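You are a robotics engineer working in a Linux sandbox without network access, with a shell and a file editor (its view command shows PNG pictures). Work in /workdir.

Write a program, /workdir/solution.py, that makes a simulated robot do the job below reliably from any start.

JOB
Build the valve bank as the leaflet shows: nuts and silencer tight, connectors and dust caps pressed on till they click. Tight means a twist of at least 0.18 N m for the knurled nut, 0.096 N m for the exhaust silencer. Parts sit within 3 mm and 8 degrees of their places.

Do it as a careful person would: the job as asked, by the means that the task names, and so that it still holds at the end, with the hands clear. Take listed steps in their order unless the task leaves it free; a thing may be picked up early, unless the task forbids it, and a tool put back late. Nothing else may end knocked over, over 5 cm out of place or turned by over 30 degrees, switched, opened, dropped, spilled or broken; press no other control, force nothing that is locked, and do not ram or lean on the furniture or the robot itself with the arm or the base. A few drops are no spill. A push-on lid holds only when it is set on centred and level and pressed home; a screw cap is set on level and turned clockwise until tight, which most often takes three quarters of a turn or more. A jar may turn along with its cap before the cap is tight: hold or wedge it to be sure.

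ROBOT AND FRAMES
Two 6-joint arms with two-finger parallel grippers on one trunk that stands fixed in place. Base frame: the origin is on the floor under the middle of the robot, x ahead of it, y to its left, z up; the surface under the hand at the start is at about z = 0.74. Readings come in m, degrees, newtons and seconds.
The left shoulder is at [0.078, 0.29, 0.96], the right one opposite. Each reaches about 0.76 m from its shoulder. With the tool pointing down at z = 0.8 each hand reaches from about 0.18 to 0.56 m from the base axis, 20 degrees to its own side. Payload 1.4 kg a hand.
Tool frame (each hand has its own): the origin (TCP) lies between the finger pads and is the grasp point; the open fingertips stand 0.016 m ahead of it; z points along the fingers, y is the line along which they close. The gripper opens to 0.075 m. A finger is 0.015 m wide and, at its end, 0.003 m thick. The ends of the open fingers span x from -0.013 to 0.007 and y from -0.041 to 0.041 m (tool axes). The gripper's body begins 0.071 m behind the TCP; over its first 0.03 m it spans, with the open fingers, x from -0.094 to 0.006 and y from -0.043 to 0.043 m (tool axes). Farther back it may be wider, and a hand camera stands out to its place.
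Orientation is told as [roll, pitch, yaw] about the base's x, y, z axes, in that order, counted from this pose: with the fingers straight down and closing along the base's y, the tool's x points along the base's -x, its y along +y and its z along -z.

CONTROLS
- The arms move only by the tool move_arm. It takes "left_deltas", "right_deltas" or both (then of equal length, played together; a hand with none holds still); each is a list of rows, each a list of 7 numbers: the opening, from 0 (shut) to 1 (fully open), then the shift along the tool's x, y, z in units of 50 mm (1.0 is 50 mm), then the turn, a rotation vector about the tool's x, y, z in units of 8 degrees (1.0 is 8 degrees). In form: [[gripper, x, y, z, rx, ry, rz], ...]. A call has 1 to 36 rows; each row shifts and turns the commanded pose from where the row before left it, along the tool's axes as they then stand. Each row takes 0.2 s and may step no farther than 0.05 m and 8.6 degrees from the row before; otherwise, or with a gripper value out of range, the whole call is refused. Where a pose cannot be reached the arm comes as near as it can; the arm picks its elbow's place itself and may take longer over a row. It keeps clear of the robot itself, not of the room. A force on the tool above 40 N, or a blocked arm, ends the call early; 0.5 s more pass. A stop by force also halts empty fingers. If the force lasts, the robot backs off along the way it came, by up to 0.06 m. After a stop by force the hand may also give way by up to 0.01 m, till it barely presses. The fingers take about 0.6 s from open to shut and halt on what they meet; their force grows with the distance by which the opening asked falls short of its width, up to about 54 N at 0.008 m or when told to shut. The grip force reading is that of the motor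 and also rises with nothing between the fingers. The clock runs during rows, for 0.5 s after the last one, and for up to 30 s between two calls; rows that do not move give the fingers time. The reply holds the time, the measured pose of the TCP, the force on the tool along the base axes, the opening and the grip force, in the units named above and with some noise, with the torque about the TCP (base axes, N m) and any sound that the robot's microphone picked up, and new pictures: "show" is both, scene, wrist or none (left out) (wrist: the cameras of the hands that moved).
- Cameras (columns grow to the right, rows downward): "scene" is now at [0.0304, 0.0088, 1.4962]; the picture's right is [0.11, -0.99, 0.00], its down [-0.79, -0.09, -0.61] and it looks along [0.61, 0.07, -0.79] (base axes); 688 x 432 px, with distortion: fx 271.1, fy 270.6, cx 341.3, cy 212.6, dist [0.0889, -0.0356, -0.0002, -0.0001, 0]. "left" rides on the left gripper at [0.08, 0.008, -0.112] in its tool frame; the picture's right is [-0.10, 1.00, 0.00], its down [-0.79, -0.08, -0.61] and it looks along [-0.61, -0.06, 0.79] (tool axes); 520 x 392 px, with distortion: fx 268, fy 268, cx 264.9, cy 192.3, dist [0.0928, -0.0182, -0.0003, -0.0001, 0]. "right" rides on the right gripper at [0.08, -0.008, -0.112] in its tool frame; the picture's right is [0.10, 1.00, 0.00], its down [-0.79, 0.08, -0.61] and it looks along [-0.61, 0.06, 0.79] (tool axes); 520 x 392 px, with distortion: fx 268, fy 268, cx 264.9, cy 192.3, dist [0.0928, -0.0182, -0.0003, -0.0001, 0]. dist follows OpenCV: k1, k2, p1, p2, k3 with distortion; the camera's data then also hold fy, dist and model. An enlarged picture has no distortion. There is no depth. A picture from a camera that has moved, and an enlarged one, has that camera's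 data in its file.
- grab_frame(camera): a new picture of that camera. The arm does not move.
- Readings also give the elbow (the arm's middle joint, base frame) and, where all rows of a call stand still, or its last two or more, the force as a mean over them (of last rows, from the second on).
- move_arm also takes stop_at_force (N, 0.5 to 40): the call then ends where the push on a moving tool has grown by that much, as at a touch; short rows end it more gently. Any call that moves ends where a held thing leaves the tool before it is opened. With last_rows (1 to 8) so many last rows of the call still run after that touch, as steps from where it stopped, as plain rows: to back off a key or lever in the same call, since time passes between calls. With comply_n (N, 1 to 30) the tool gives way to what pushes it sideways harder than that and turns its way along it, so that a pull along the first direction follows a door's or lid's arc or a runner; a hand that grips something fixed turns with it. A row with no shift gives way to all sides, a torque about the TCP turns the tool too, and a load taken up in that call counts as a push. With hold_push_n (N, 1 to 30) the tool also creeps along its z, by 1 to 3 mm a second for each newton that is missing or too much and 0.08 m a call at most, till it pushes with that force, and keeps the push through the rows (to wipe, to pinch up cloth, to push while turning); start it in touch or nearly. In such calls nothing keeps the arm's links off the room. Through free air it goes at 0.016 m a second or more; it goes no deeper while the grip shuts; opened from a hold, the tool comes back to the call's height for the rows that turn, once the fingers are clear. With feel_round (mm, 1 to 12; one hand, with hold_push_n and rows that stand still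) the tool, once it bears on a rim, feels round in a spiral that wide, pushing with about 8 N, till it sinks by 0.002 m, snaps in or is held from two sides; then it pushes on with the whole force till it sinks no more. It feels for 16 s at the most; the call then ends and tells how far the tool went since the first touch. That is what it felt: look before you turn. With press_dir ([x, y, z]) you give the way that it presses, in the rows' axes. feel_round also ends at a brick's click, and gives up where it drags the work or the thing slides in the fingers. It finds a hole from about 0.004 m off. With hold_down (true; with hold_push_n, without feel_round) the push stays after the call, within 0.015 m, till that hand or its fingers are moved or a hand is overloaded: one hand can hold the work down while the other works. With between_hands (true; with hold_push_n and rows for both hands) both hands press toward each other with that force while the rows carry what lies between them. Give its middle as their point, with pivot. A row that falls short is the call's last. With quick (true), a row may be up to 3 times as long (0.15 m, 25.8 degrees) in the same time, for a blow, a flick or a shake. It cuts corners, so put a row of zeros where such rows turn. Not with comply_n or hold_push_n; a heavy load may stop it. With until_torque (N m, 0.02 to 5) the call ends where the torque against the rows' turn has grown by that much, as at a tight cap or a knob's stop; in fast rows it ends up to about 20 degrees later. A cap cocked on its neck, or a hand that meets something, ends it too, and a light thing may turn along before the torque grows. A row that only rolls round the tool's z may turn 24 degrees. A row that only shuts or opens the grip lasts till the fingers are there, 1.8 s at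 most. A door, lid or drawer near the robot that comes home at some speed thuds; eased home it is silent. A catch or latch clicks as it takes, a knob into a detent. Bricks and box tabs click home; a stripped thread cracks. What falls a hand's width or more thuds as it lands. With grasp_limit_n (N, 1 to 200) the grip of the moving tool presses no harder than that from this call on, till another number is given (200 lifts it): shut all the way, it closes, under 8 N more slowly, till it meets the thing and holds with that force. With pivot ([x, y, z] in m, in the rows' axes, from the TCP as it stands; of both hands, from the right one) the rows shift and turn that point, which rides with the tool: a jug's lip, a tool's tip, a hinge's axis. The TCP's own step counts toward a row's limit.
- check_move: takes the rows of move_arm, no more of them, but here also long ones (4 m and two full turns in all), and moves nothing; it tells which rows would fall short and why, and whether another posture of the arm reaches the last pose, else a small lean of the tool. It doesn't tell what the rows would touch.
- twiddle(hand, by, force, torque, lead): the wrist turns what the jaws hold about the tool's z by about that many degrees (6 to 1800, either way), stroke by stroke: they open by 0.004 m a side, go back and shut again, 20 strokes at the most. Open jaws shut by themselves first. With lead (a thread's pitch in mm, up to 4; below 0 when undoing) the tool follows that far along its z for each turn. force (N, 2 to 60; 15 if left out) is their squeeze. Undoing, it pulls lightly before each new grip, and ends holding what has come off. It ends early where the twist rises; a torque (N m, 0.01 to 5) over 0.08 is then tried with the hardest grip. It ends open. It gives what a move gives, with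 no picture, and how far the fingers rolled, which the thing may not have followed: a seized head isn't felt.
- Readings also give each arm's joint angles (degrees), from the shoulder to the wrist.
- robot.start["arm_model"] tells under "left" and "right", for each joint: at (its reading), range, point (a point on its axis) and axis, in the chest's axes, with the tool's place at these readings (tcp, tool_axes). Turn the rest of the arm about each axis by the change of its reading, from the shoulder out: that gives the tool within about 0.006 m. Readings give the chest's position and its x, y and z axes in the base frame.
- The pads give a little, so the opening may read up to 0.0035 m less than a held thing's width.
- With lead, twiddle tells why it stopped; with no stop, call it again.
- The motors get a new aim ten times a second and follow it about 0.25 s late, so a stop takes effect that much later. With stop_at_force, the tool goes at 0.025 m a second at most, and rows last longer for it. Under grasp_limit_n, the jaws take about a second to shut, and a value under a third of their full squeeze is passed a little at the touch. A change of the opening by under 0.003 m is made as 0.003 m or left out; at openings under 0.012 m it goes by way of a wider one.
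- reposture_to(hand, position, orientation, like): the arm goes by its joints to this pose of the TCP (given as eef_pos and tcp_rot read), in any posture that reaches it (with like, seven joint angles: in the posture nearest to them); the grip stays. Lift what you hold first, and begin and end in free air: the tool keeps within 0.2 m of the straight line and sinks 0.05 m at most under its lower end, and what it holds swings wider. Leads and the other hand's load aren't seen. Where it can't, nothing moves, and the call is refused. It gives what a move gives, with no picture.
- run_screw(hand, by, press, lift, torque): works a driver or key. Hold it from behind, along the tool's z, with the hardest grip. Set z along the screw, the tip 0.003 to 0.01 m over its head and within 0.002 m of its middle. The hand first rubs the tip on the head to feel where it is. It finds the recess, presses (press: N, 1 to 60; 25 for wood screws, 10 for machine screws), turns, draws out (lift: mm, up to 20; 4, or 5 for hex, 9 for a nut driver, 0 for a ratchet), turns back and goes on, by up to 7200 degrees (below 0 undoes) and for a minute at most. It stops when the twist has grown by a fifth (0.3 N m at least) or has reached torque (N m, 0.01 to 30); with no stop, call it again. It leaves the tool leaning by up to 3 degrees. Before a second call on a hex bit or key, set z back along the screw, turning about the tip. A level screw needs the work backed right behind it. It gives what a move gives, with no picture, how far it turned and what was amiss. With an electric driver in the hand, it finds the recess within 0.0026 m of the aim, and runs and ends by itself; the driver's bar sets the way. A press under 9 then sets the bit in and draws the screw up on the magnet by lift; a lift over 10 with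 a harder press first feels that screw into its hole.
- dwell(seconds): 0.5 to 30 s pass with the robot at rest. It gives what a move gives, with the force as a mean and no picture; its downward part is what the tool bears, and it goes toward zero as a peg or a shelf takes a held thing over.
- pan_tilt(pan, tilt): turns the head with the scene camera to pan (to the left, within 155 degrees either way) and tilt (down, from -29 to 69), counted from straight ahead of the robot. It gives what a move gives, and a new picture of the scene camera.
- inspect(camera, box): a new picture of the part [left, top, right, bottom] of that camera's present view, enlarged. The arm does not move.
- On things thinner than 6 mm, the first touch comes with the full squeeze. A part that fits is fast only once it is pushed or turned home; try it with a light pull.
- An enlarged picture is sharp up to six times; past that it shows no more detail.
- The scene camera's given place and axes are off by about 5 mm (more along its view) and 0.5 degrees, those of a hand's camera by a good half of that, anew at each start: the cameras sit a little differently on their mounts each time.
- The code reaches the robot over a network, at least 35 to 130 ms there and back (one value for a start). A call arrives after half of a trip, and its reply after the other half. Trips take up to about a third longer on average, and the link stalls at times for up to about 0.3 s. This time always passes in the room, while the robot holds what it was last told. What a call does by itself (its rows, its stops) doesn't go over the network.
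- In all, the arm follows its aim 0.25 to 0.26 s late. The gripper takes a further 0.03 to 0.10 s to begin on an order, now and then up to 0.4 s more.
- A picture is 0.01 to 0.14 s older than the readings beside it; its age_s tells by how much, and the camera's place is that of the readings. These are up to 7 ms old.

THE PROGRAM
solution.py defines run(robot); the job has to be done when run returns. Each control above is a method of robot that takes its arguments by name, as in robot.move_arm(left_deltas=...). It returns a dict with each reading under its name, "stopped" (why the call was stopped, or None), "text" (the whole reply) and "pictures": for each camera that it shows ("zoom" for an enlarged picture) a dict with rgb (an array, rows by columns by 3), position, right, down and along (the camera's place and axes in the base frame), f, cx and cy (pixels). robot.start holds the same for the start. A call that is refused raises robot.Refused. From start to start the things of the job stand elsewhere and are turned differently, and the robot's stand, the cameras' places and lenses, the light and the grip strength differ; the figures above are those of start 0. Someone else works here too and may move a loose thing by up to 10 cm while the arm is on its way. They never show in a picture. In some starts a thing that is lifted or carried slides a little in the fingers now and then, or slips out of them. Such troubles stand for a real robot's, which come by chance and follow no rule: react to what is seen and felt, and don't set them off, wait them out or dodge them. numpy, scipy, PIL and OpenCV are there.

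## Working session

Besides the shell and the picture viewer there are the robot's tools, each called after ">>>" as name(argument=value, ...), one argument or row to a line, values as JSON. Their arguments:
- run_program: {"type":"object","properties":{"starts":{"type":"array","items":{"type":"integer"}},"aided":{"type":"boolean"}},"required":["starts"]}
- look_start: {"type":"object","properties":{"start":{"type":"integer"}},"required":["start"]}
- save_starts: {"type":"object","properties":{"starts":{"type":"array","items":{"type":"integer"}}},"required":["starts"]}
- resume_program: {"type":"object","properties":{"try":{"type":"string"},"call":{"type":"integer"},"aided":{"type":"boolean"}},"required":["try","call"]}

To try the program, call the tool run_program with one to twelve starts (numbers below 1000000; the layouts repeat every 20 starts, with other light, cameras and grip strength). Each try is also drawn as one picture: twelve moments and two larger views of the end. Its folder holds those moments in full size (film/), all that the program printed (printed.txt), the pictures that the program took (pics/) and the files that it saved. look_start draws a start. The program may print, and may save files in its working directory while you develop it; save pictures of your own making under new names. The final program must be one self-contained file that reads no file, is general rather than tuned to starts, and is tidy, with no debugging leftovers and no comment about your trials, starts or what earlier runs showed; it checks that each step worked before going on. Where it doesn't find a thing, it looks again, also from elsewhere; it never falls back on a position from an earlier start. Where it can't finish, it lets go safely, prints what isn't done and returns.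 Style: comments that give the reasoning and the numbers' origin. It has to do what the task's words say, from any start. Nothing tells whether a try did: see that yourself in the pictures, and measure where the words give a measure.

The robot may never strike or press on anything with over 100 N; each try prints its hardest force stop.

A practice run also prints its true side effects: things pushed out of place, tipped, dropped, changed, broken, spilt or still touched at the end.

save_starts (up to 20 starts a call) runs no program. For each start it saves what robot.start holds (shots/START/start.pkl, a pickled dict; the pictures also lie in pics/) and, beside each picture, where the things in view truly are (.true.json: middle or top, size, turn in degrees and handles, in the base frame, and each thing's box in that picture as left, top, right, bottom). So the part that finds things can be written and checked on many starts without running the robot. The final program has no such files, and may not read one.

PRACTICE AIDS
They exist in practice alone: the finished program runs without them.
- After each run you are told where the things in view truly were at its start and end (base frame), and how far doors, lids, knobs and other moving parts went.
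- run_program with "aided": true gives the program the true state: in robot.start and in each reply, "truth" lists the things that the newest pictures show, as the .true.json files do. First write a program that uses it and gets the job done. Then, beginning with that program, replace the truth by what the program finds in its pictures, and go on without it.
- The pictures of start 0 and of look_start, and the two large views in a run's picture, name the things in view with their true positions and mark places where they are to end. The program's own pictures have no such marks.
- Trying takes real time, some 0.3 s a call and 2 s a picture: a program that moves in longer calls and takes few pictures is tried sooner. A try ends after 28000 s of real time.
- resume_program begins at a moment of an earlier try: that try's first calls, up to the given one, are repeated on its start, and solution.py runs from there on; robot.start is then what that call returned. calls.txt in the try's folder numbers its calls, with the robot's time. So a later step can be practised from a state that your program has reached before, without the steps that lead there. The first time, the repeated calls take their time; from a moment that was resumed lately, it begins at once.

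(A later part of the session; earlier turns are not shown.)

```bash
cd /workdir; ls; wc -l src/*; cat build.py
```

```text
__pycache__
ba.py
build.py
cp.py
dbg.py
dev.py
dims.json
e1.py
exp1.py
exp10.py
exp11.py
exp12.py
exp13.py
exp2.py
exp3.py
exp4.py
exp5.py
exp6.py
exp7.py
exp8.py
exp9.py
explib.py
grid.py
ja.py
jl.py
jp.py
kin.py
lastpics.py
lib0.py
mont.py
pics
plot.py
pmodel.py
runs
shots
solution.py
src
src_ctx3
src_ctx4
src_ctx5
start0
sub.py
t1.py
t10.py
t11.py
t12.py
t13.py
t14.py
t15.py
t16.py
t17.py
t18.py
t19.py
t2.py
t20.py
t21.py
t22.py
t23.py
t24.py
t25.py
t26.py
t27.py
t28.py
t29.py
t3.py
t30.py
t31.py
t4.py
t40.py
t41.py
t42.py
t43.py
t44.py
t5.py
t50.py
t51.py
t52.py
t53.py
t54.py
t55.py
t56.py
t6.py
t7.py
t8.py
t9.py
tmp
    12 src/00_head.py
    84 src/10_geom.py
   131 src/20_shape.py
   104 src/30_models.py
   217 src/40_fit.py
   271 src/45_find.py
   340 src/50_hand.py
   162 src/55_plan.py
   645 src/60_job.py
  1966 total
"""build.py -> final solution (lines ending in #D dropped); build.py dbg.py exp.py -> development build"""
import sys,glob
s=''.join(open(f).read().rstrip()+'\n\n\n' for f in sorted(glob.glob('/workdir/src/*.py'))).rstrip()+'\n'
if len(sys.argv)==1: s=''.join(l for l in s.splitlines(True) if not l.rstrip().endswith('#D'))
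for f in sys.argv[1:]: s+='\n\n'+open(f).read()
open('/workdir/solution.py','w').write(s)
compile(s,'solution.py','exec')
```

```bash
cd /workdir; cat src/60_job.py
```

```text
# ---------------------------------------------------------------- the job

class Step:
    """One part to be fitted. Heights are those of the part over its seat."""

    def __init__(self, name, kind, seat, gates, inside, let_go=0.0, torque=None, click=False, on=None):
        self.name, self.kind = name, kind
        self.seat = seat                # in the frame of the bank, or of the base's part
        self.base = None
        self.gates = gates              # where it meets an edge on its way down, the highest first
        self.inside = inside            # below this it has passed them all
        self.let_go = let_go
        self.torque, self.click = torque, click
        self.on = on                    # the step that has to be done first
        self.hand = None                # the hand that has taken its part
        self.ways = []                  # the (hand, tilt) of each try
        self.engaged = False            # the part is past its gates
        self.snug = False               # its thread has begun to resist
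        self.fast = not (torque or click)       # tight, clicked or in need of neither
        self.at = None                  # its pose in the room, once it is fitted


def leaflet():
    """The steps in the leaflet's order, each row from the left."""
    def row(name, kinds, x, z, gates, inside, below=(None,) * 3, **more):
        return [Step(f"{side} {name}", kind, pose((x, y, z)), gates, inside, on=on, **more)
                for side, y, kind, on in zip(("left", "middle", "right"), STATIONS, kinds, below)]

    shoulder = 58.7         # where the tube widens under its thread
    # The torques are those asked for, 0.096 and 0.18 N m, and 0.16 for the reading's friction.
    silencer = Step("silencer", SILENCER, pose((*EXHAUST, 0)), [8], 6.0, torque=0.26)
    caps = row("dust cap", [CAP] * 3, NIPPLE_X, 5, [NIPPLE_TOP - 5], 4.5, click=True)
    # The spacer slides the last 12 mm by itself: lower down, the coil's guide pins are in the fingers' way.
    spacers = row("spacer", [SPACER] * 3, 0, 0, [TUBE_TOP, shoulder], 14, let_go=12)
    coils = row("coil", COILS, 0, 9, [TUBE_TOP - 9, shoulder - 9], 2.0, spacers)
    rings = row("seal ring", [RING] * 3, 0, 51, [TUBE_TOP - 51, shoulder - 51], 2.0, coils)
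    nuts = row("nut", [NUT] * 3, 0, 59, [TUBE_TOP - 59], 9.0, rings, torque=0.34)
    connectors = row("connector", [CONNECTOR] * 3, 0, 0, [6.5], 3.5, nuts, click=True)
    for connector, base in zip(connectors, coils):      # a coil has some play between its pins
        connector.base, connector.seat = base, pose((PLUG_X, 0, PLUG_Z))
    return [silencer, *caps, *spacers, *coils, *rings, *nuts, *connectors]


class Job:
    TRIES = 8

    def __init__(self, robot):
        self.robot = robot
        self.hands = [Hand(robot, side) for side in ("left", "right")]
        self.steps = leaflet()
        self.head = self.bank = None
        self.loose = []                 # the parts on the bench
        self.surveyed = False           # whether that list can be trusted
        self.acquainted = set()
        self.taken = []                 # the parts as they stood when they were picked up
        self.tried = []                 # the tool's axes in regrasps that have failed
        self.head_poses = itertools.cycle(Head.POSES)

    # ---- knowing the room

    def survey(self):
        self.park(*self.hands)
        if self.bank is None:
            self.head = Head(self.robot, *next(self.head_poses))
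            self.bank = self.head.find_bank()
            if self.bank is None:
                raise Mishap("the manifold is not in sight")
        wanted = [kind for kind in KINDS if any(step.kind is kind and step.at is None for step in self.steps)]
        before, self.loose = self.loose, self.head.survey(wanted + [HOLDER], self.built(), self.bank)
        for part in self.loose if self.acquainted else ():
            part.strayed = not any(np.linalg.norm((old.at - part.at)[:2, 3]) < 5 and not old.strayed for old in before)
        self.surveyed = True
        log("survey p%d" % self.robot.pics, self.bank[:3, 3], len(self.loose), *["%s %s %.0f;" % (p.kind.name, p.at[:2, 3].round(), yaw_of(p.at)) for p in self.loose if p.strayed or not before])  #D

    @staticmethod
    def park(*hands):
        for hand in hands:
            if not hand.parked:
                hand.move(*flight(hand, hand.home), step=45)

    def built(self, without=None):
        """The bank with what has been fitted to it."""
        shape = bank_shape(1.5)
        for done in self.steps:
            if done.at is not None and done is not without:
                shape.add(done.kind.rough, inverse(self.bank) @ done.at)
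        return shape

    def obstacles(self, without=None):
        things = [(self.built(), self.bank)] + [(part.kind.rough, part.at) for part in self.loose if part is not without]
        return np.vstack([carry(at, points) for shape, at in things for points in (shape.edges(np.array([-500.0, 0, 500]))[0], shape.corners)])

    def look_at_bank(self, hand, others=()):
        """Correct the hand's pose by a picture of the bank; others are things that may hide it."""
        before = hand.tool  #D
        seen = hand.sight(hand.picture(), self.built(), self.bank, others=others, least=0.42)
        log("  bank p%d" % self.robot.pics, seen is not None, round(hand.last_fit.share, 2), hand.last_fit.count, g6(gap(before, hand.tool)))  #D
        return seen is not None

    def acquaint(self, hand):
        """Before a hand first works, learn how its camera sits and how far its readings are off."""
        side = np.sign(hand.chain.points[0, 1])
        views = [((430, 130 * side, 930), -25 * side, 10), ((470, 0, 900), -35 * side, 30), ((470, 60 * side, 890), 15 * side, 15)]
        hand.opening = FULL_OPENING
        sightings = 0
        for number, (place, yaw, tilt) in enumerate(views):
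            hand.move(pose(place, hand_rot(yaw, tilt)), step=45)
            if number == 0:
                hand.calibrate()
                log("calibrate", hand.side, g6(gap(inverse(hand.nominal_mount), inverse(hand.mount))))  #D
            sightings += self.look_at_bank(hand)
        if sightings < 2:
            raise Mishap(f"the {hand.side} hand's camera doesn't find the manifold")
        own = [part for part in self.loose if part.at[1, 3] * side > 0 and not part.strayed]
        if own:
            board = pose((*np.mean([part.at[:2, 3] for part in own], axis=0), MAT_Z))
            shape = Shape()
            for part in own:
                shape.add(part.kind.rough, inverse(board) @ part.at)
            for yaw, tilt in ((-15 * side, 10), (20 * side, 30)):
                hand.move(pose(board[:3, 3] + (-25, 0, 150), hand_rot(yaw, tilt)), step=45)
                before = hand.tool  #D
                hand.sight(hand.picture(), shape, board, np.linalg.inv(spread((6, 6, 0.7), (0.2, 0.2, 0.7))), least=0.42)
                log("  board p%d" % self.robot.pics, round(hand.last_fit.share, 2), hand.last_fit.count, g6(gap(before, hand.tool)))  #D
        self.acquainted.add(hand.side)

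    def call_up(self, hand):
        """Clear the way for a hand that is to work."""
        self.park(*[other for other in self.hands if other is not hand])
        if hand.side not in self.acquainted:
            self.acquaint(hand)

    # ---- choosing

    def seat_of(self, step):
        return (step.base.at if step.base else self.bank) @ step.seat

    def best_seat(self, hand, step, hold, obstacles):
        """The turn of the seat that is easiest to reach with this hold, as (cost, pose)."""
        above = raised(self.seat_of(step), step.let_go)
        cost, to = best_variant(hand, step.kind, above, hold, CLEAR_Z + 12 - above[2, 3], step.kind.width + 10,
                                obstacles, 30 if step.torque else 0)
        return cost, raised(to, -step.let_go)

    def choose(self, step, parts):
        """The easiest way to do a step, as (hand, part, tilt, the turn of the part's pose to grip it by), or None."""
        kind, best = step.kind, (math.inf,)
        for part in parts:
            obstacles = self.obstacles(without=part)
            for hand in self.hands:
                if part.at[1, 3] * np.sign(hand.chain.points[0, 1]) < -130:
                    continue
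                for tilt in TILTS:
                    # Steep views are better, near parts go first, and what has failed gives way to something new.
                    cost = 0.15 * tilt + 0.01 * part.at[0, 3] + 3 * step.ways.count((hand, tilt))
                    hold = grasp(kind, tilt)
                    if cost < best[0]:
                        more, at = best_variant(hand, kind, part.at, hold, kind.height + 15, kind.width + 16,
                                                obstacles, heading(hand, part.at))
                        cost += more
                    if cost < best[0]:
                        cost += self.best_seat(hand, step, hold, obstacles)[0]
                        best = min(best, (cost, hand, part, tilt, at), key=lambda entry: entry[0])
        if best[0] == math.inf:
            return None
        log("choose %.1f" % best[0], best[1].side, best[2].at[:2, 3].round(), "tilt", best[3], "yaw %.0f" % yaw_of(best[4]))  #D
        return best[1:]

    # ---- taking a part

    def look_at_part(self, hand, part, at, error, span):
        """The pose of a part that is within about error mm of at. Unless it has strayed, it stands level on its board."""
        kind, (drop, lean) = part.kind, (error, 3.0) if part.strayed else (0.5, 0.2)
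        doubt = np.linalg.inv(spread((error, error, drop), (lean, lean, error if kind.period else 0.01), at[:3, :3]))
        picture = hand.picture(carry(at, kind.middle), span)
        near = [(other.kind.rough, other.at) for other in self.loose if other is not part and other.kind is not UNKNOWN]
        seen = hand.sight(picture, kind.shape, at, doubt, near if part.strayed else (), least=0.55)
        log("  part p%d" % self.robot.pics, round(hand.last_fit.share, 2), hand.last_fit.count, seen is not None and g6(gap(at, seen)))  #D
        if seen is None:
            raise Mishap(f"the {kind.name} is not where it was")
        return seen

    def pick_up(self, hand, part, at, hold, width, opening):
        """Take a part with the tool at hold in the frame at. It may have been moved, so the hand looks as it comes down."""
        kind = part.kind
        hand.opening = opening
        over = carry(at, kind.rough.points)[:, 2].max() + 12 - carry(at @ hold, FINGERTIP)[2]
        hand.move(*flight(hand, raised(at @ hold, over)), step=40)
        hand.renew_aim()
        at = self.look_at_part(hand, part, at, 6, kind.width + 80)
        hand.move(raised(at @ hold, over), raised(at @ hold, 4), step=15)
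        at = self.look_at_part(hand, part, at, 1.5, kind.width + 45)
        hand.move(at @ hold)
        self.take_hold(hand, kind, at, hold, 1.0, 0.9, width=width)
        self.loose.remove(part)
        self.taken.append(part)
        hand.rise(25)
        self.look_at_load(hand)

    def fetch(self, step):
        """Pick up a part for this step: one that stands in its place, as long as there is any."""
        if not self.surveyed:
            self.survey()
        kind = step.kind
        hand, part, tilt, at = (self.choose(step, [part for part in self.loose if part.kind is kind and not part.strayed])
                                or self.retrieve(step))
        self.call_up(hand)
        step.ways.append((hand, tilt))
        self.pick_up(hand, part, at, grasp(kind, tilt), kind.width, kind.width + 16)
        step.hand = hand

    @staticmethod
    def take_hold(hand, kind, at, hold, level, height, width=None, squeeze=None):
        """Shut the fingers, which stand round a part, once they are within these mm of their place."""
        hand.settle(at @ hold, level, height)
        log("  settle", carry(at @ hold, FINGERTIP) - carry(hand.tool, FINGERTIP))  #D
        held = Part(kind, inverse(hand.tool) @ at)
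        held.width = width or kind.width
        hand.grip(0, grasp_limit_n=squeeze or kind.squeeze)
        hand.load = held
        if not hand.holds():
            raise Mishap(f"the fingers have missed the {kind.name}")

    def look_at_load(self, hand):
        """Measure how the part lies in the fingers: it may have slid."""
        kind = hand.load.kind
        if not hand.holds():
            raise Mishap(f"the {kind.name} has left the fingers")
        guess = hand.mount @ hand.load.at
        picture = hand.picture(carry(hand.camera @ guess, kind.middle), kind.width + 45)
        doubt = np.linalg.inv(spread(2, (4, 4, 4 if kind.period else 0.01), guess[:3, :3]))
        fit = search_shape(picture, kind.shape, guess, doubt, hand.blockers(load=False))
        if fit.share < 0.75:
            log("  LEANING?", round(fit.share, 2))  #D
            fit = max(fit, search_leaning(picture, kind.shape, guess, hand.blockers(load=False), not kind.period), key=Fit.merit)
        log("  load p%d" % self.robot.pics, round(fit.share, 2), fit.count, g6(gap(hand.camera @ guess, hand.camera @ fit.at)), "w %.1f" % hand.width)  #D
        if fit.merit() < 0.6:
            raise Mishap(f"the {kind.name} lies askew in the fingers")
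        hand.load.at = inverse(hand.mount) @ fit.at

    # ---- parts that have strayed

    def set_down(self, hand):
        """Set the load on the free bench, as near to standing as can be, and return it as a strayed part."""
        load = hand.load
        cost, tool = best_set_down(hand, load, self.obstacles())
        if tool is None:
            raise Mishap(f"there is no room to set the {load.kind.name} down")
        log("  set down %.1f lean %.0f" % (cost, lean_of(tool @ load.at)), tool[:3, 3], tool[:3, 2])  #D
        hand.move(*flight(hand, raised(tool, 30)), step=30)
        self.look_at_bank(hand)
        hand.move(raised(tool, 6), step=10)
        hand.settle(raised(tool, 2), 2.0, 1.0, 4)
        hand.settle(raised(tool, -1), 2.0, 0.5, 3)
        log("  touch", gap(tool, hand.tool)[:3], hand.force)  #D
        part = Part(load.kind, hand.tool @ load.at, strayed=True)
        hand.let_go()
        hand.rise(load.kind.height + 15)
        self.loose.append(part)
        return part

    def examine(self, hand, kind, suspect):
        """Look with a hand's camera, from up to three sides, for a part of this kind where the suspect is.

        If it is found, it takes the suspect's place among the loose parts.
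        """
        points = carry(suspect.at, suspect.kind.rough.points)
        spot = np.r_[points.mean(axis=0)[:2], BLOCK_Z if points[:, 2].min() > BLOCK_Z - 10 else MAT_Z - 3]
        others = [part for part in self.loose if part is not suspect]
        obstacles = self.obstacles()
        hand.opening = FULL_OPENING
        for yaw in heading(hand, suspect.at) + np.array([0, 50, -50]):
            views = [pose(spot + 75 * UP, hand_rot(yaw, tilt)) for tilt in range(5, 50, 10)]
< truncated lines 274-371 >
...     A load pulls the arm up to 6 mm aside, and the joints stick and slip; the trim takes that out.
        """
        foot = hand.load.at[:3, 3]
        trim, push, stalls, waits = np.zeros(3), 0.0, 0, 0
        last = self.offset(hand, seat)[2]
        height = last + gap(hand.read, hand.aim)[2]
        for _ in range(50):
            *aside, z = self.offset(hand, seat)
            log("    z%.1f push %.1f" % (height, push), self.offset(hand, seat), trim[:2], hand.force)  #D
            if z < step.inside:
                return True
            # Once it is on the tube or in the hole, these guide it.
            guided = z < step.gates[0] - 3
            trim[:2] = np.clip(trim[:2] - (0.2 if guided else 0.65) * np.array(aside), -10, 10)
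            stalls = stalls + 1 if height < z - 4.4 and last - z < 0.3 else 0
            push = min(push + 0.7, 2.1) if stalls else max(push - 0.7, 0.0)
            waits += 1
            if guided or waits > 4 or math.hypot(*aside) < 0.9 + 0.5 * max(0.0, z - step.gates[0] - 3):
                free = min([z - gate for gate in step.gates if gate < z + 2] + [z - step.let_go + 3])
                stride = float(np.clip(free - 4, 1.5, 12))
                height, waits = max(height - stride, z - 3.5 - stride), min(waits, 3)
            last = z
            aim = nudged(hand.reading_for(self.tool_for(hand, seat, height)), np.r_[trim, 0, 0, 0])
            aim = hand.leaning(aim, foot, push)
            hand.send(hand.between(hand.aim, aim, 5) + [aim])
            if stalls in (3, 5):
                hand.wiggle(stalls + 1)
            elif stalls > 6:
                break
        return False

    def press(self, hand, step):
        """Push straight down, harder and harder, till it clicks. Push fits take up to about 25 N."""
        hand.grip(0, grasp_limit_n=step.kind.squeeze * 1.7)
        try:
            for force in range(4, 34, 3):
                if hand.clicked:
                    break
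                aim = hand.leaning(hand.read, hand.load.at[:3, 3], force)
                hand.send(hand.between(hand.aim, aim, 8, 3) + [aim] * 2)
                log("    press", force, self.offset(hand, self.seat_of(step)), hand.force, hand.clicked, "w %.1f" % hand.width)  #D
        finally:
            step.fast |= hand.clicked

    # ---- checking

    def look_at_fitted(self, hand, step, at, heights=(0,)):
        """The pose of the step's part, looked for near these heights over at; None if it isn't on the seat's axis."""
        kind, reach = step.kind, max(heights)
        picture = hand.picture(carry(raised(at, reach / 2), kind.middle), kind.width + 50 + reach)
        back = inverse(hand.camera)
        doubt = np.linalg.inv(spread((1, 1, 2.5), (2, 2, 8 if kind.period else 0.01), back[:3, :3]))
        blockers = hand.blockers() + [(self.built(without=step), back @ self.bank, -0.3)]
        yaws = (0, 20, 40) if reach and kind is SILENCER else (0,)
        fits = [search_shape(picture, kind.shape, back @ spun(raised(at, height), yaw), doubt, blockers)
                for height in heights for yaw in yaws]
        if reach and max(map(Fit.merit, fits)) < 0.7:       # it may hang cocked on an edge; so free a fit has to be a good one
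            leaning = [search_leaning(picture, kind.shape, back @ raised(at, gate), blockers, not kind.period) for gate in step.gates]
            fits += [fit for fit in leaning if fit.share > 0.68]
        fit = max(fits, key=Fit.merit)
        # Only its size tells its distance, so it is slid along the line of sight onto the axis.
        seen = hand.camera @ fit.at
        sight = unit(carry(seen, kind.middle) - hand.camera[:3, 3])
        slide = (at - seen)[:2, 3] @ sight[:2] / (sight[:2] @ sight[:2])
        seen[:3, 3] += slide * sight * (lean_of(seen) < 5)
        rel = inverse(self.seat_of(step)) @ seen  #D
        log("  fitted p%d" % self.robot.pics, step.name, round(fit.share, 2), fit.count, rel[:3, 3], "slide %.1f lean %.1f yaw %.1f" % (slide, lean_of(seen), yaw_of(rel)))  #D
        on_axis = abs(slide) < 8 and np.linalg.norm((at - seen)[:2, 3]) < 3 + 0.3 * lean_of(seen)
        sunk = (seen - self.seat_of(step))[2, 3] < -3.5     # then it is the part under the seat that was matched
        return seen if fit.merit() > 0.55 and on_axis and not sunk else None

    def measure_again(self, hand, step):
        """A coil that its nut has pulled upright may also have turned a little between its pins."""
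        seen = self.look_at_fitted(hand, step, step.at)
        step.at = pose(step.at[:3, 3], yawed(yaw_of(step.at if seen is None else seen)))

    def accept(self, step, seen):
        """Mark the step done if its part is fast, and seen well within the 3 mm and 8 degrees allowed."""
        seat = self.seat_of(step)
        if seen is None or not step.fast or seen[2, 3] - seat[2, 3] > 2 or lean_of(seen) > 5:
            return False
        if step.kind.period == 360 and abs(wrapped(yaw_of(seen) - yaw_of(seat))) > 6:
            return False
        # Till its nut is tight, a coil leans back by a degree or two.
        step.at = pose(seat[:3, 3], seen[:3, :3] if step.kind in COILS else yawed(yaw_of(seen)))
        return True

    # ---- screwing

    def screw(self, hand, step):
        """Turn the held part clockwise, stroke by stroke, till it takes the step's torque."""
        kind, axis, obstacles = step.kind, pose(self.seat_of(step)[:3, 3]), self.obstacles()
        opening = kind.width + 14
        tilt, first, last = best_stroke(hand, kind, axis, opening, obstacles)
        if kind.period:                     # whole sixths of a turn bring the fingers back onto flats
            first = last + (first - last + 10) // kind.period * kind.period
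        log("  stroke", tilt, first, last)  #D
        hold = raised(grasp(kind, tilt), kind.height / 10 if kind is NUT else 0.5)
        height = self.offset(hand, axis)[2]
        yaw = end = yaw_of(hand.tool @ hand.load.at)        # the first stroke is made as the part is held
        while end - 10 > last and easy_to_turn(hand, self.tool_for(hand, spun(axis, end - 10), height), opening, obstacles):
            end -= 10
        idle, firm, in_vain = [], False, 0.0
        for stroke in range(45):
            end = self.stroke(hand, step, axis, yaw, yaw if step.snug and not firm else end, height, idle, firm)
            if step.fast:
                return
            height = max(height - kind.pitch * (yaw - end) / 360, 0.0)
            in_vain += (yaw - end) * (height < 0.8)
            if in_vain > 900 and not step.snug:         # 2.5 mm of thread
                self.take_off(hand, step)
            hand.let_go()
            hand.opening = opening
            firm = step.snug
            yaw = first - 30 * firm         # the last degrees are given from mid-stroke, where the wrist is surest
            hand.move(*[spun(raised(axis, height), a) @ hold for a in np.linspace(end, yaw, 2 + int(abs(yaw - end) / 8))[1:]])
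            if stroke % 4 == 0 or height < 2.5 or firm:
                hand.renew_aim()
                at = spun(raised(axis, height), end)
                self.look_at_bank(hand, [(kind.rough, at)])
                seen = self.look_at_fitted(hand, step, at)
                if seen is None:
                    raise Mishap(f"the {kind.name} is not seen on its thread")
                height, end = seen[2, 3] - axis[2, 3], yaw_of(seen)
            shift = wrapped(end - yaw + 15, kind.period) - 15 if kind.period else 0
            yaw += shift
            at, end = spun(raised(axis, height), yaw), last
            if abs(shift) > 3:
                hand.move(at @ hold)
            self.take_hold(hand, kind, at, hold, *((1.0, 1.0) if firm else (1.5, 1.8)), squeeze=50 if firm else None)
        raise Mishap(f"the {kind.name} doesn't get tight")

    def take_off(self, hand, step):
        """Lift off a part that sits low but turns freely. A nut may have landed on its back, which looks like its top."""
        hand.rise(25)
        self.look_at_load(hand)
        step.engaged = False
        if step.kind is NUT:
            step.hand = None
            part = self.set_down(hand)
            part.at = NUT.overturned(part.at)
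            self.stand_up(hand, step, part)
        raise Mishap(f"the {step.kind.name} didn't take the thread")

    def stroke(self, hand, step, axis, yaw, end, height, idle, firm):
        """Turn the held part from yaw toward end, and return the yaw that is reached.

        The torque grows by 0.04 N m a degree once the part is home. The light grip of the long turns
        slips at about the torque that is wanted, and wanders off the part as it does. So such a stroke
        ends where the part is snug, and the rest is given with a new, firm grip, in small steps.
        """
        start, twist = yaw, 0.0
        while yaw > end + 1 and not step.fast and step.snug == firm:
            near = height < 1.2 + (step.kind is SILENCER)       # from this side the silencer looks 1 mm high
            way = min(yaw - end, 2.5 if firm and twist > 0.1 else 5 if firm else 15 if near else 180)
            z = self.offset(hand, axis)[2]
            aims = [hand.reading_for(self.tool_for(hand, spun(axis, a), z)) for a in np.linspace(yaw, yaw - way, 1 + math.ceil(way / 7.8))[1:]]
            aims = [hand.leaning(aim, hand.load.at[:3, 3], 2.0, twist if twist > 0.1 else 0) for aim in aims]
            hand.send(hand.between(hand.aim, aims[0], 10) + aims[1:] + aims[-1:])
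            yaw -= way
            # The joints' own friction shows in the torque; it is what the free turns took.
            if height > 2.5 and not firm:
                idle.append(hand.twist(axis[:3, 3]))
            twist = hand.twist(axis[:3, 3]) - (np.median(idle) if idle else 0.08)
            log("     %.0f" % yaw, self.offset(hand, axis), "raw %.2f twist %.2f" % (hand.twist(axis[:3, 3]), twist), hand.force, "w %.1f" % hand.width, firm)  #D
            step.snug = twist > 0.13 or firm and start - yaw < 50
            step.fast = firm and twist > step.torque
        return yaw

    # ---- one step

    def look_at_seat(self, hand, step):
        """After a mishap: the pose of the part if it is on its tube, nipple or thread, at whatever height."""
        kind, obstacles = step.kind, self.obstacles()
        holds = [grasp(kind, tilt) for tilt in TILTS]
        _, seat, hold = min(((*self.best_seat(hand, step, hold, obstacles), hold) for hold in holds), key=lambda entry: entry[0])
        view = raised(seat @ hold, step.gates[0] + kind.height + 10)
        hand.opening = kind.width + 16
        hand.move(*flight(hand, view), step=30)
        self.look_at_bank(hand)
        return self.look_at_fitted(hand, step, seat, np.arange(0, step.gates[0] + 3, 5))

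    def take_up(self, hand, step, seen):
        """Grip a part again that is on its seat's axis but not yet as it should be."""
        kind, obstacles = step.kind, self.obstacles()
        holds = [grasp(kind, tilt) for tilt in TILTS]
        options = [(*best_variant(hand, kind, seen, hold, kind.height + 10, kind.width + 14, obstacles, 30 if step.torque else 0), hold)
                   for hold in holds]
        cost, at, hold = min(options, key=lambda entry: entry[0])
        if cost == math.inf:
            raise Mishap(f"the {kind.name} can't be gripped where it sits")
        hand.opening = kind.width + 14
        hand.move(raised(at @ hold, kind.height + 10), at @ hold, step=12)
        self.take_hold(hand, kind, at, hold, 1.2, 1.2)
        hand.clicked = False
        step.fast = not (step.torque or step.click)
        step.engaged = not step.fast and lean_of(seen) < 5 and (seen - self.seat_of(step))[2, 3] < step.inside
        if not step.engaged:
            hand.rise(20)

    def fit(self, step):
        """One try at a step, from wherever an earlier try has left its part."""
        hand = step.hand
        if hand and not hand.load:
            seen = self.look_at_seat(hand, step)
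            if self.accept(step, seen):
                return
            if seen is not None:
                self.take_up(hand, step, seen)
        if not (hand and hand.load):
            step.hand, step.engaged = None, False
            self.fetch(step)
        hand = step.hand
        if not step.engaged:
            self.set_on(hand, step)
        checkpoint(step.name.replace(" ", "_") + "_in", self.robot, self)  #D
        if step.torque:
            self.screw(hand, step)
        elif step.click:
            self.press(hand, step)
        seat = pose(self.seat_of(step)[:3, 3], yawed(yaw_of(hand.tool @ hand.load.at)))
        hand.let_go()
        hand.rise(22)
        self.look_at_bank(hand, [(step.kind.rough, seat)])
        if not self.accept(step, self.look_at_fitted(hand, step, seat)):
            raise Mishap(f"the {step.kind.name} " + ("is not seen in its place" if step.fast else "hasn't clicked"))
        if step.kind is NUT:
            self.measure_again(hand, step.on.on)

    def get_clear(self, step, keep):
        """After a mishap: raise the hands. A part that is still in the air is kept or set down."""
        for hand in self.hands:
            if hand.parked:
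                continue
            hand.relax()
            hand.grip(hand.opening)
            if hand.opening == 0 and (step.engaged or not hand.holds()):
                hand.let_go()
            if carry(hand.tool, FINGERTIP)[2] < CLEAR_Z + 20:
                hand.move(eased(hand, raised(hand.tool, 30), 2), step=8)
            hand.move(aloft(hand, hand.tool), step=15)
            hand.renew_aim()
            if hand.load and not (keep and hand is step.hand):
                step.hand = None
                self.set_down(hand)
        step.snug |= step.engaged
        self.surveyed &= any(hand.load for hand in self.hands)

    def do(self, step):
        """Try a step till it has worked; the last round only clears the hands away."""
        for attempt in range(self.TRIES + 1):
            try:
                if attempt:
                    self.get_clear(step, keep=attempt % 2 == 1 and attempt < self.TRIES)
                if attempt < self.TRIES:
                    self.fit(step)
                return
            except (Mishap, self.robot.Refused) as mishap:
                print(f"{step.name}: {mishap}")
                log("MISHAP [%d]" % self.robot.n, step.name, mishap)  #D
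                checkpoint("mishap%d" % self.robot.n, self.robot, self)  #D


def run(robot):
    job = Job(robot)
    for step in job.steps:
        if step.on is None or step.on.at is not None:
            job.do(step)
    for hand in job.hands:
        try:
            job.park(hand)
        except (Mishap, robot.Refused) as mishap:
            print(f"The {hand.side} hand is not back at its side: {mishap}")
    undone = [step.name for step in job.steps if step.at is None]
    print("Not done: " + ", ".join(undone) if undone else "The valve bank is built.")
```

```bash
cd /workdir; sed -n 270,375p src/60_job.py; cat dbg.py exp11.py
```

```text
        obstacles = self.obstacles()
        hand.opening = FULL_OPENING
        for yaw in heading(hand, suspect.at) + np.array([0, 50, -50]):
            views = [pose(spot + 75 * UP, hand_rot(yaw, tilt)) for tilt in range(5, 50, 10)]
            views = [view for view in views if awkwardness(hand, view, 10, FULL_OPENING, obstacles) < 8]
            if not views:
                continue
            hand.move(*flight(hand, views[0]), step=40)
            picture = hand.picture(spot + kind.height / 3 * UP, 2.5 * kind.height + 70)
            back = inverse(hand.camera)
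            blockers = [(part.kind.rough, back @ part.at, 3.0) for part in others
                        if part.kind is not UNKNOWN and np.linalg.norm(part.at[:3, 3] - spot) < 110]
            fit = identify(picture, kind, back, spot, hand.blockers() + [(self.built(), back @ self.bank, -1.0)] + blockers)
            seen = hand.camera @ fit.at
            log("  examine p%d" % self.robot.pics, kind.name, spot, round(fit.share, 2), fit.count, seen[:3, 3], "up", seen[2, :3], "yaw %.0f" % yaw_of(seen))  #D
            checkpoint("ex%d" % self.robot.pics, self.robot, (self, hand, kind, spot, others))  #D
            if fit.share > 0.64 and fit.count > 120 and (kind not in COILS or coil_by_colour(picture, fit.at) is kind):
                if kind is NUT and seen[:3, 2] @ suspect.at[:3, 2] < 0:      # its two faces look alike
                    seen = kind.overturned(seen)
                middle = carry(seen, kind.middle)
                self.loose = [part for part in others if part.kind is not UNKNOWN or np.linalg.norm(part.at[:3, 3] - middle) > 2 * kind.width]
                self.loose.append(Part(kind, seen, strayed=True))
                return self.loose[-1]
        return None

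    def retrieve(self, step):
        """Find a part that has been dropped or moved, and stand it up. Returns as choose does."""
        kind = step.kind
        sources = [part for part in reversed(self.taken) if part.kind is kind][:2]
        suspects = [part for part in self.loose if part.kind in (kind, UNKNOWN)]
        suspects.sort(key=lambda part: (part.kind is UNKNOWN, min([np.linalg.norm((part.at - old.at)[:3, 3]) for old in sources] + [999])))
        for suspect in suspects[:4] + sources:      # what the head can't see lies, most likely, where it was lifted
            hand = self.hands[0 if suspect.at[1, 3] > 0 else 1]
            self.call_up(hand)
            part = self.examine(hand, kind, suspect)
            if part:
                return self.stand_up(hand, step, part)
        raise Mishap(f"no {kind.name} is found")

    def stand_up(self, hand, step, part):
        """Regrasp a strayed part till it can be fetched. Returns as choose does."""
        kind = step.kind
        for _ in range(6):
            way = lean_of(part.at) < 12 and self.choose(step, [part])
            if way:
                return way
            cost, at, hold, width = best_regrasp(hand, part, self.obstacles(without=part), self.tried)
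            if hold is None:
                raise Mishap(f"the {kind.name} can't be gripped where it lies")
            log("  regrasp %.1f w %.0f" % (cost, width), "fingers", (at @ hold)[:3, 2])  #D
            self.tried.append((at @ hold)[:3, :3])
            self.pick_up(hand, part, at, hold, width, width + 10)
            self.tried.pop()
            part = self.examine(hand, kind, self.set_down(hand))
            if not part:
                raise Mishap(f"the {kind.name} has rolled away")
        raise Mishap(f"the {kind.name} won't stand up")

    # ---- setting it on

    @staticmethod
    def tool_for(hand, seat, height):
        return raised(seat, height) @ inverse(hand.load.at)

    @staticmethod
    def offset(hand, seat):
        """Where the held part is from its seat, along the room's axes."""
        return (hand.tool @ hand.load.at)[:3, 3] - seat[:3, 3]

    def reachable_seat(self, hand, step):
        """The seat to take the held part to; a part that has slid too far for any is set down."""
        cost, seat = self.best_seat(hand, step, inverse(hand.load.at), self.obstacles())
        if cost == math.inf:
            step.hand = None
            self.set_down(hand)
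            raise Mishap(f"the {step.kind.name} can't be set on as it lies in the fingers")
        return seat

    def set_on(self, hand, step):
        """Take the held part over its seat, look from there, and lower it past its gates."""
        seat = self.reachable_seat(hand, step)
        over = self.tool_for(hand, seat, max(step.gates[0] + 12, step.kind.stand + CLEAR_Z + 10 - seat[2, 3]))
        hand.move(*flight(hand, over), step=35)
        self.look_at_bank(hand)
        hand.clicked = False
        for _ in range(2):
            hand.move(self.tool_for(hand, seat, step.gates[0] + 10), step=20)
            if not self.look_at_bank(hand):
                raise Mishap("the bank is not seen from over the seat")
            if step.base:
                self.measure_again(hand, step.base)
            self.look_at_load(hand)
            seat = self.reachable_seat(hand, step)
            if self.lower(hand, step, seat):
                step.engaged = True
                return
        raise Mishap(f"the {step.kind.name} doesn't go on")

    def lower(self, hand, step, seat):
        """Lower the part past its gates, steering it along the seat's axis. False if it stays caught.

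        A load pulls the arm up to 6 mm aside, and the joints stick and slip; the trim takes that out.
        """
        foot = hand.load.at[:3, 3]
        trim, push, stalls, waits = np.zeros(3), 0.0, 0, 0
        last = self.offset(hand, seat)[2]
# ---- development logging
import pickle as _pk, time as _time, copy as _copy
np.set_printoptions(suppress=True,precision=2,linewidth=200)
_LOG=open('log.txt','w')
def log(*a):
    print(*a,file=_LOG,flush=True)
def g6(v): return np.round(np.asarray(v)*[1,1,1,57.3,57.3,57.3],2)
def extra(r):
    keep=[l for l in r['text'].split('\n') if not any(l.startswith(k) for k in('clock','left_','right_','chest','head pan')) and 'allow a turn' not in l]
    return ' | '.join(keep)
class Tap:
    def __init__(s,robot,n=0):
        s.r=robot;s.n=n;s.start=robot.start;s.Refused=robot.Refused;s.pics=0;s.rec=open('calls.pkl','wb')
    def __getattr__(s,name):
        f=getattr(s.r,name)
        def call(**k):
            s.n+=1;r=f(**k)
            if r.get('pictures'): s.pics+=1
            _pk.dump((s.n,name,k,{a:b for a,b in r.items() if a!='pictures'}),s.rec);s.rec.flush()
            if name not in('inspect','grab_frame','pan_tilt'):
                e=extra(r)
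                if e.strip(' |'): log('   [%d]'%s.n,e[:300])
            return r
        return call
_AIMS=open('aims.pkl','wb')
_send=Hand.send
def _logged(self,aims,*a,**k):
    try: _send(self,aims,*a,**k)
    finally: _pk.dump((self.robot.n,self.side,aims[-1],self.read,self.joints,self.force,self.torque,self.width,self.tool),_AIMS);_AIMS.flush()
Hand.send=_logged
def checkpoint(name,robot,objs):
    class P(_pk.Pickler):
        def persistent_id(s,o):
            if o is robot: return 'robot'
            if isinstance(o,type) and globals().get(o.__name__) is o: return 'cls:'+o.__name__
            if isinstance(o,Kind): return 'kind:'+o.name
            if callable(o) and hasattr(o,'__name__') and globals().get(o.__name__) is o: return 'cls:'+o.__name__
    P(open('ck_%s.pkl'%name,'wb')).dump((robot.n,objs));open('cks.txt','a').write('%s %d\n'%(name,robot.n))
def restore(run,name,robot):
    class U(_pk.Unpickler):
        def persistent_load(s,i): return robot if i=='robot' else [k for k in KINDS+[HOLDER,UNKNOWN] if k.name==i[5:]][0] if i[:5]=='kind:' else globals()[i[4:]]
    import glob
    robot.n,objs=U(open(glob.glob('/workdir/runs/%s*/ck_%s.pkl'%(run,name))[0],'rb')).load()
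    return objs
def overturn(job,step,hand):
    kind=step.kind;seat=job.seat_of(step);tilt,first,last=best_stroke(hand,kind,seat,kind.width+14,job.obstacles())
    yaw=30+(wrapped(yaw_of(step.at)-30,60) if kind.period else 0);axis=pose(seat[:3,3]);at=spun(axis,yaw);hold=grasp(kind,tilt);hand.opening=kind.width+14
    hand.move(aloft(hand,hand.tool),aloft(hand,at@hold),raised(at@hold,30));hand.renew_aim();job.look_at_bank(hand)
    hand.move(at@hold,step=10);hand.settle(at@hold,1,1);hand.grip(0,grasp_limit_n=200);hand.load=Part(kind,inverse(hand.tool)@at)
    try:
        for y in np.arange(yaw-3,yaw-40,-3):
            a=hand.reading_for(job.tool_for(hand,spun(axis,y),0));hand.send(hand.between(hand.aim,a,10)+[a]);log('   over %.0f twist %.2f w %.1f'%(y,hand.twist(axis[:3,3]),hand.width))
    except Mishap as e: log(e)
    hand.let_go();hand.rise(30)
def go(robot,job,over=False,upto=None,first=0):
    for step in job.steps[first:upto]:
        if step.at is None and (step.on is None or step.on.at is not None):
            log('====',step.name,'[%d]'%robot.n,max(h.reply['clock'] for h in job.hands))
            job.do(step);checkpoint(step.name.replace(' ','_'),robot,job)
    if over:
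        job.park(job.hands[0]);overturn(job,job.steps[0],job.hands[1]);overturn(job,job.steps[15],job.hands[1])
    job.park(*job.hands)
    print('undone',[s.name for s in job.steps[first:upto] if s.at is None])
def run(robot):
    robot=Tap(robot);go(robot,Job(robot))
```

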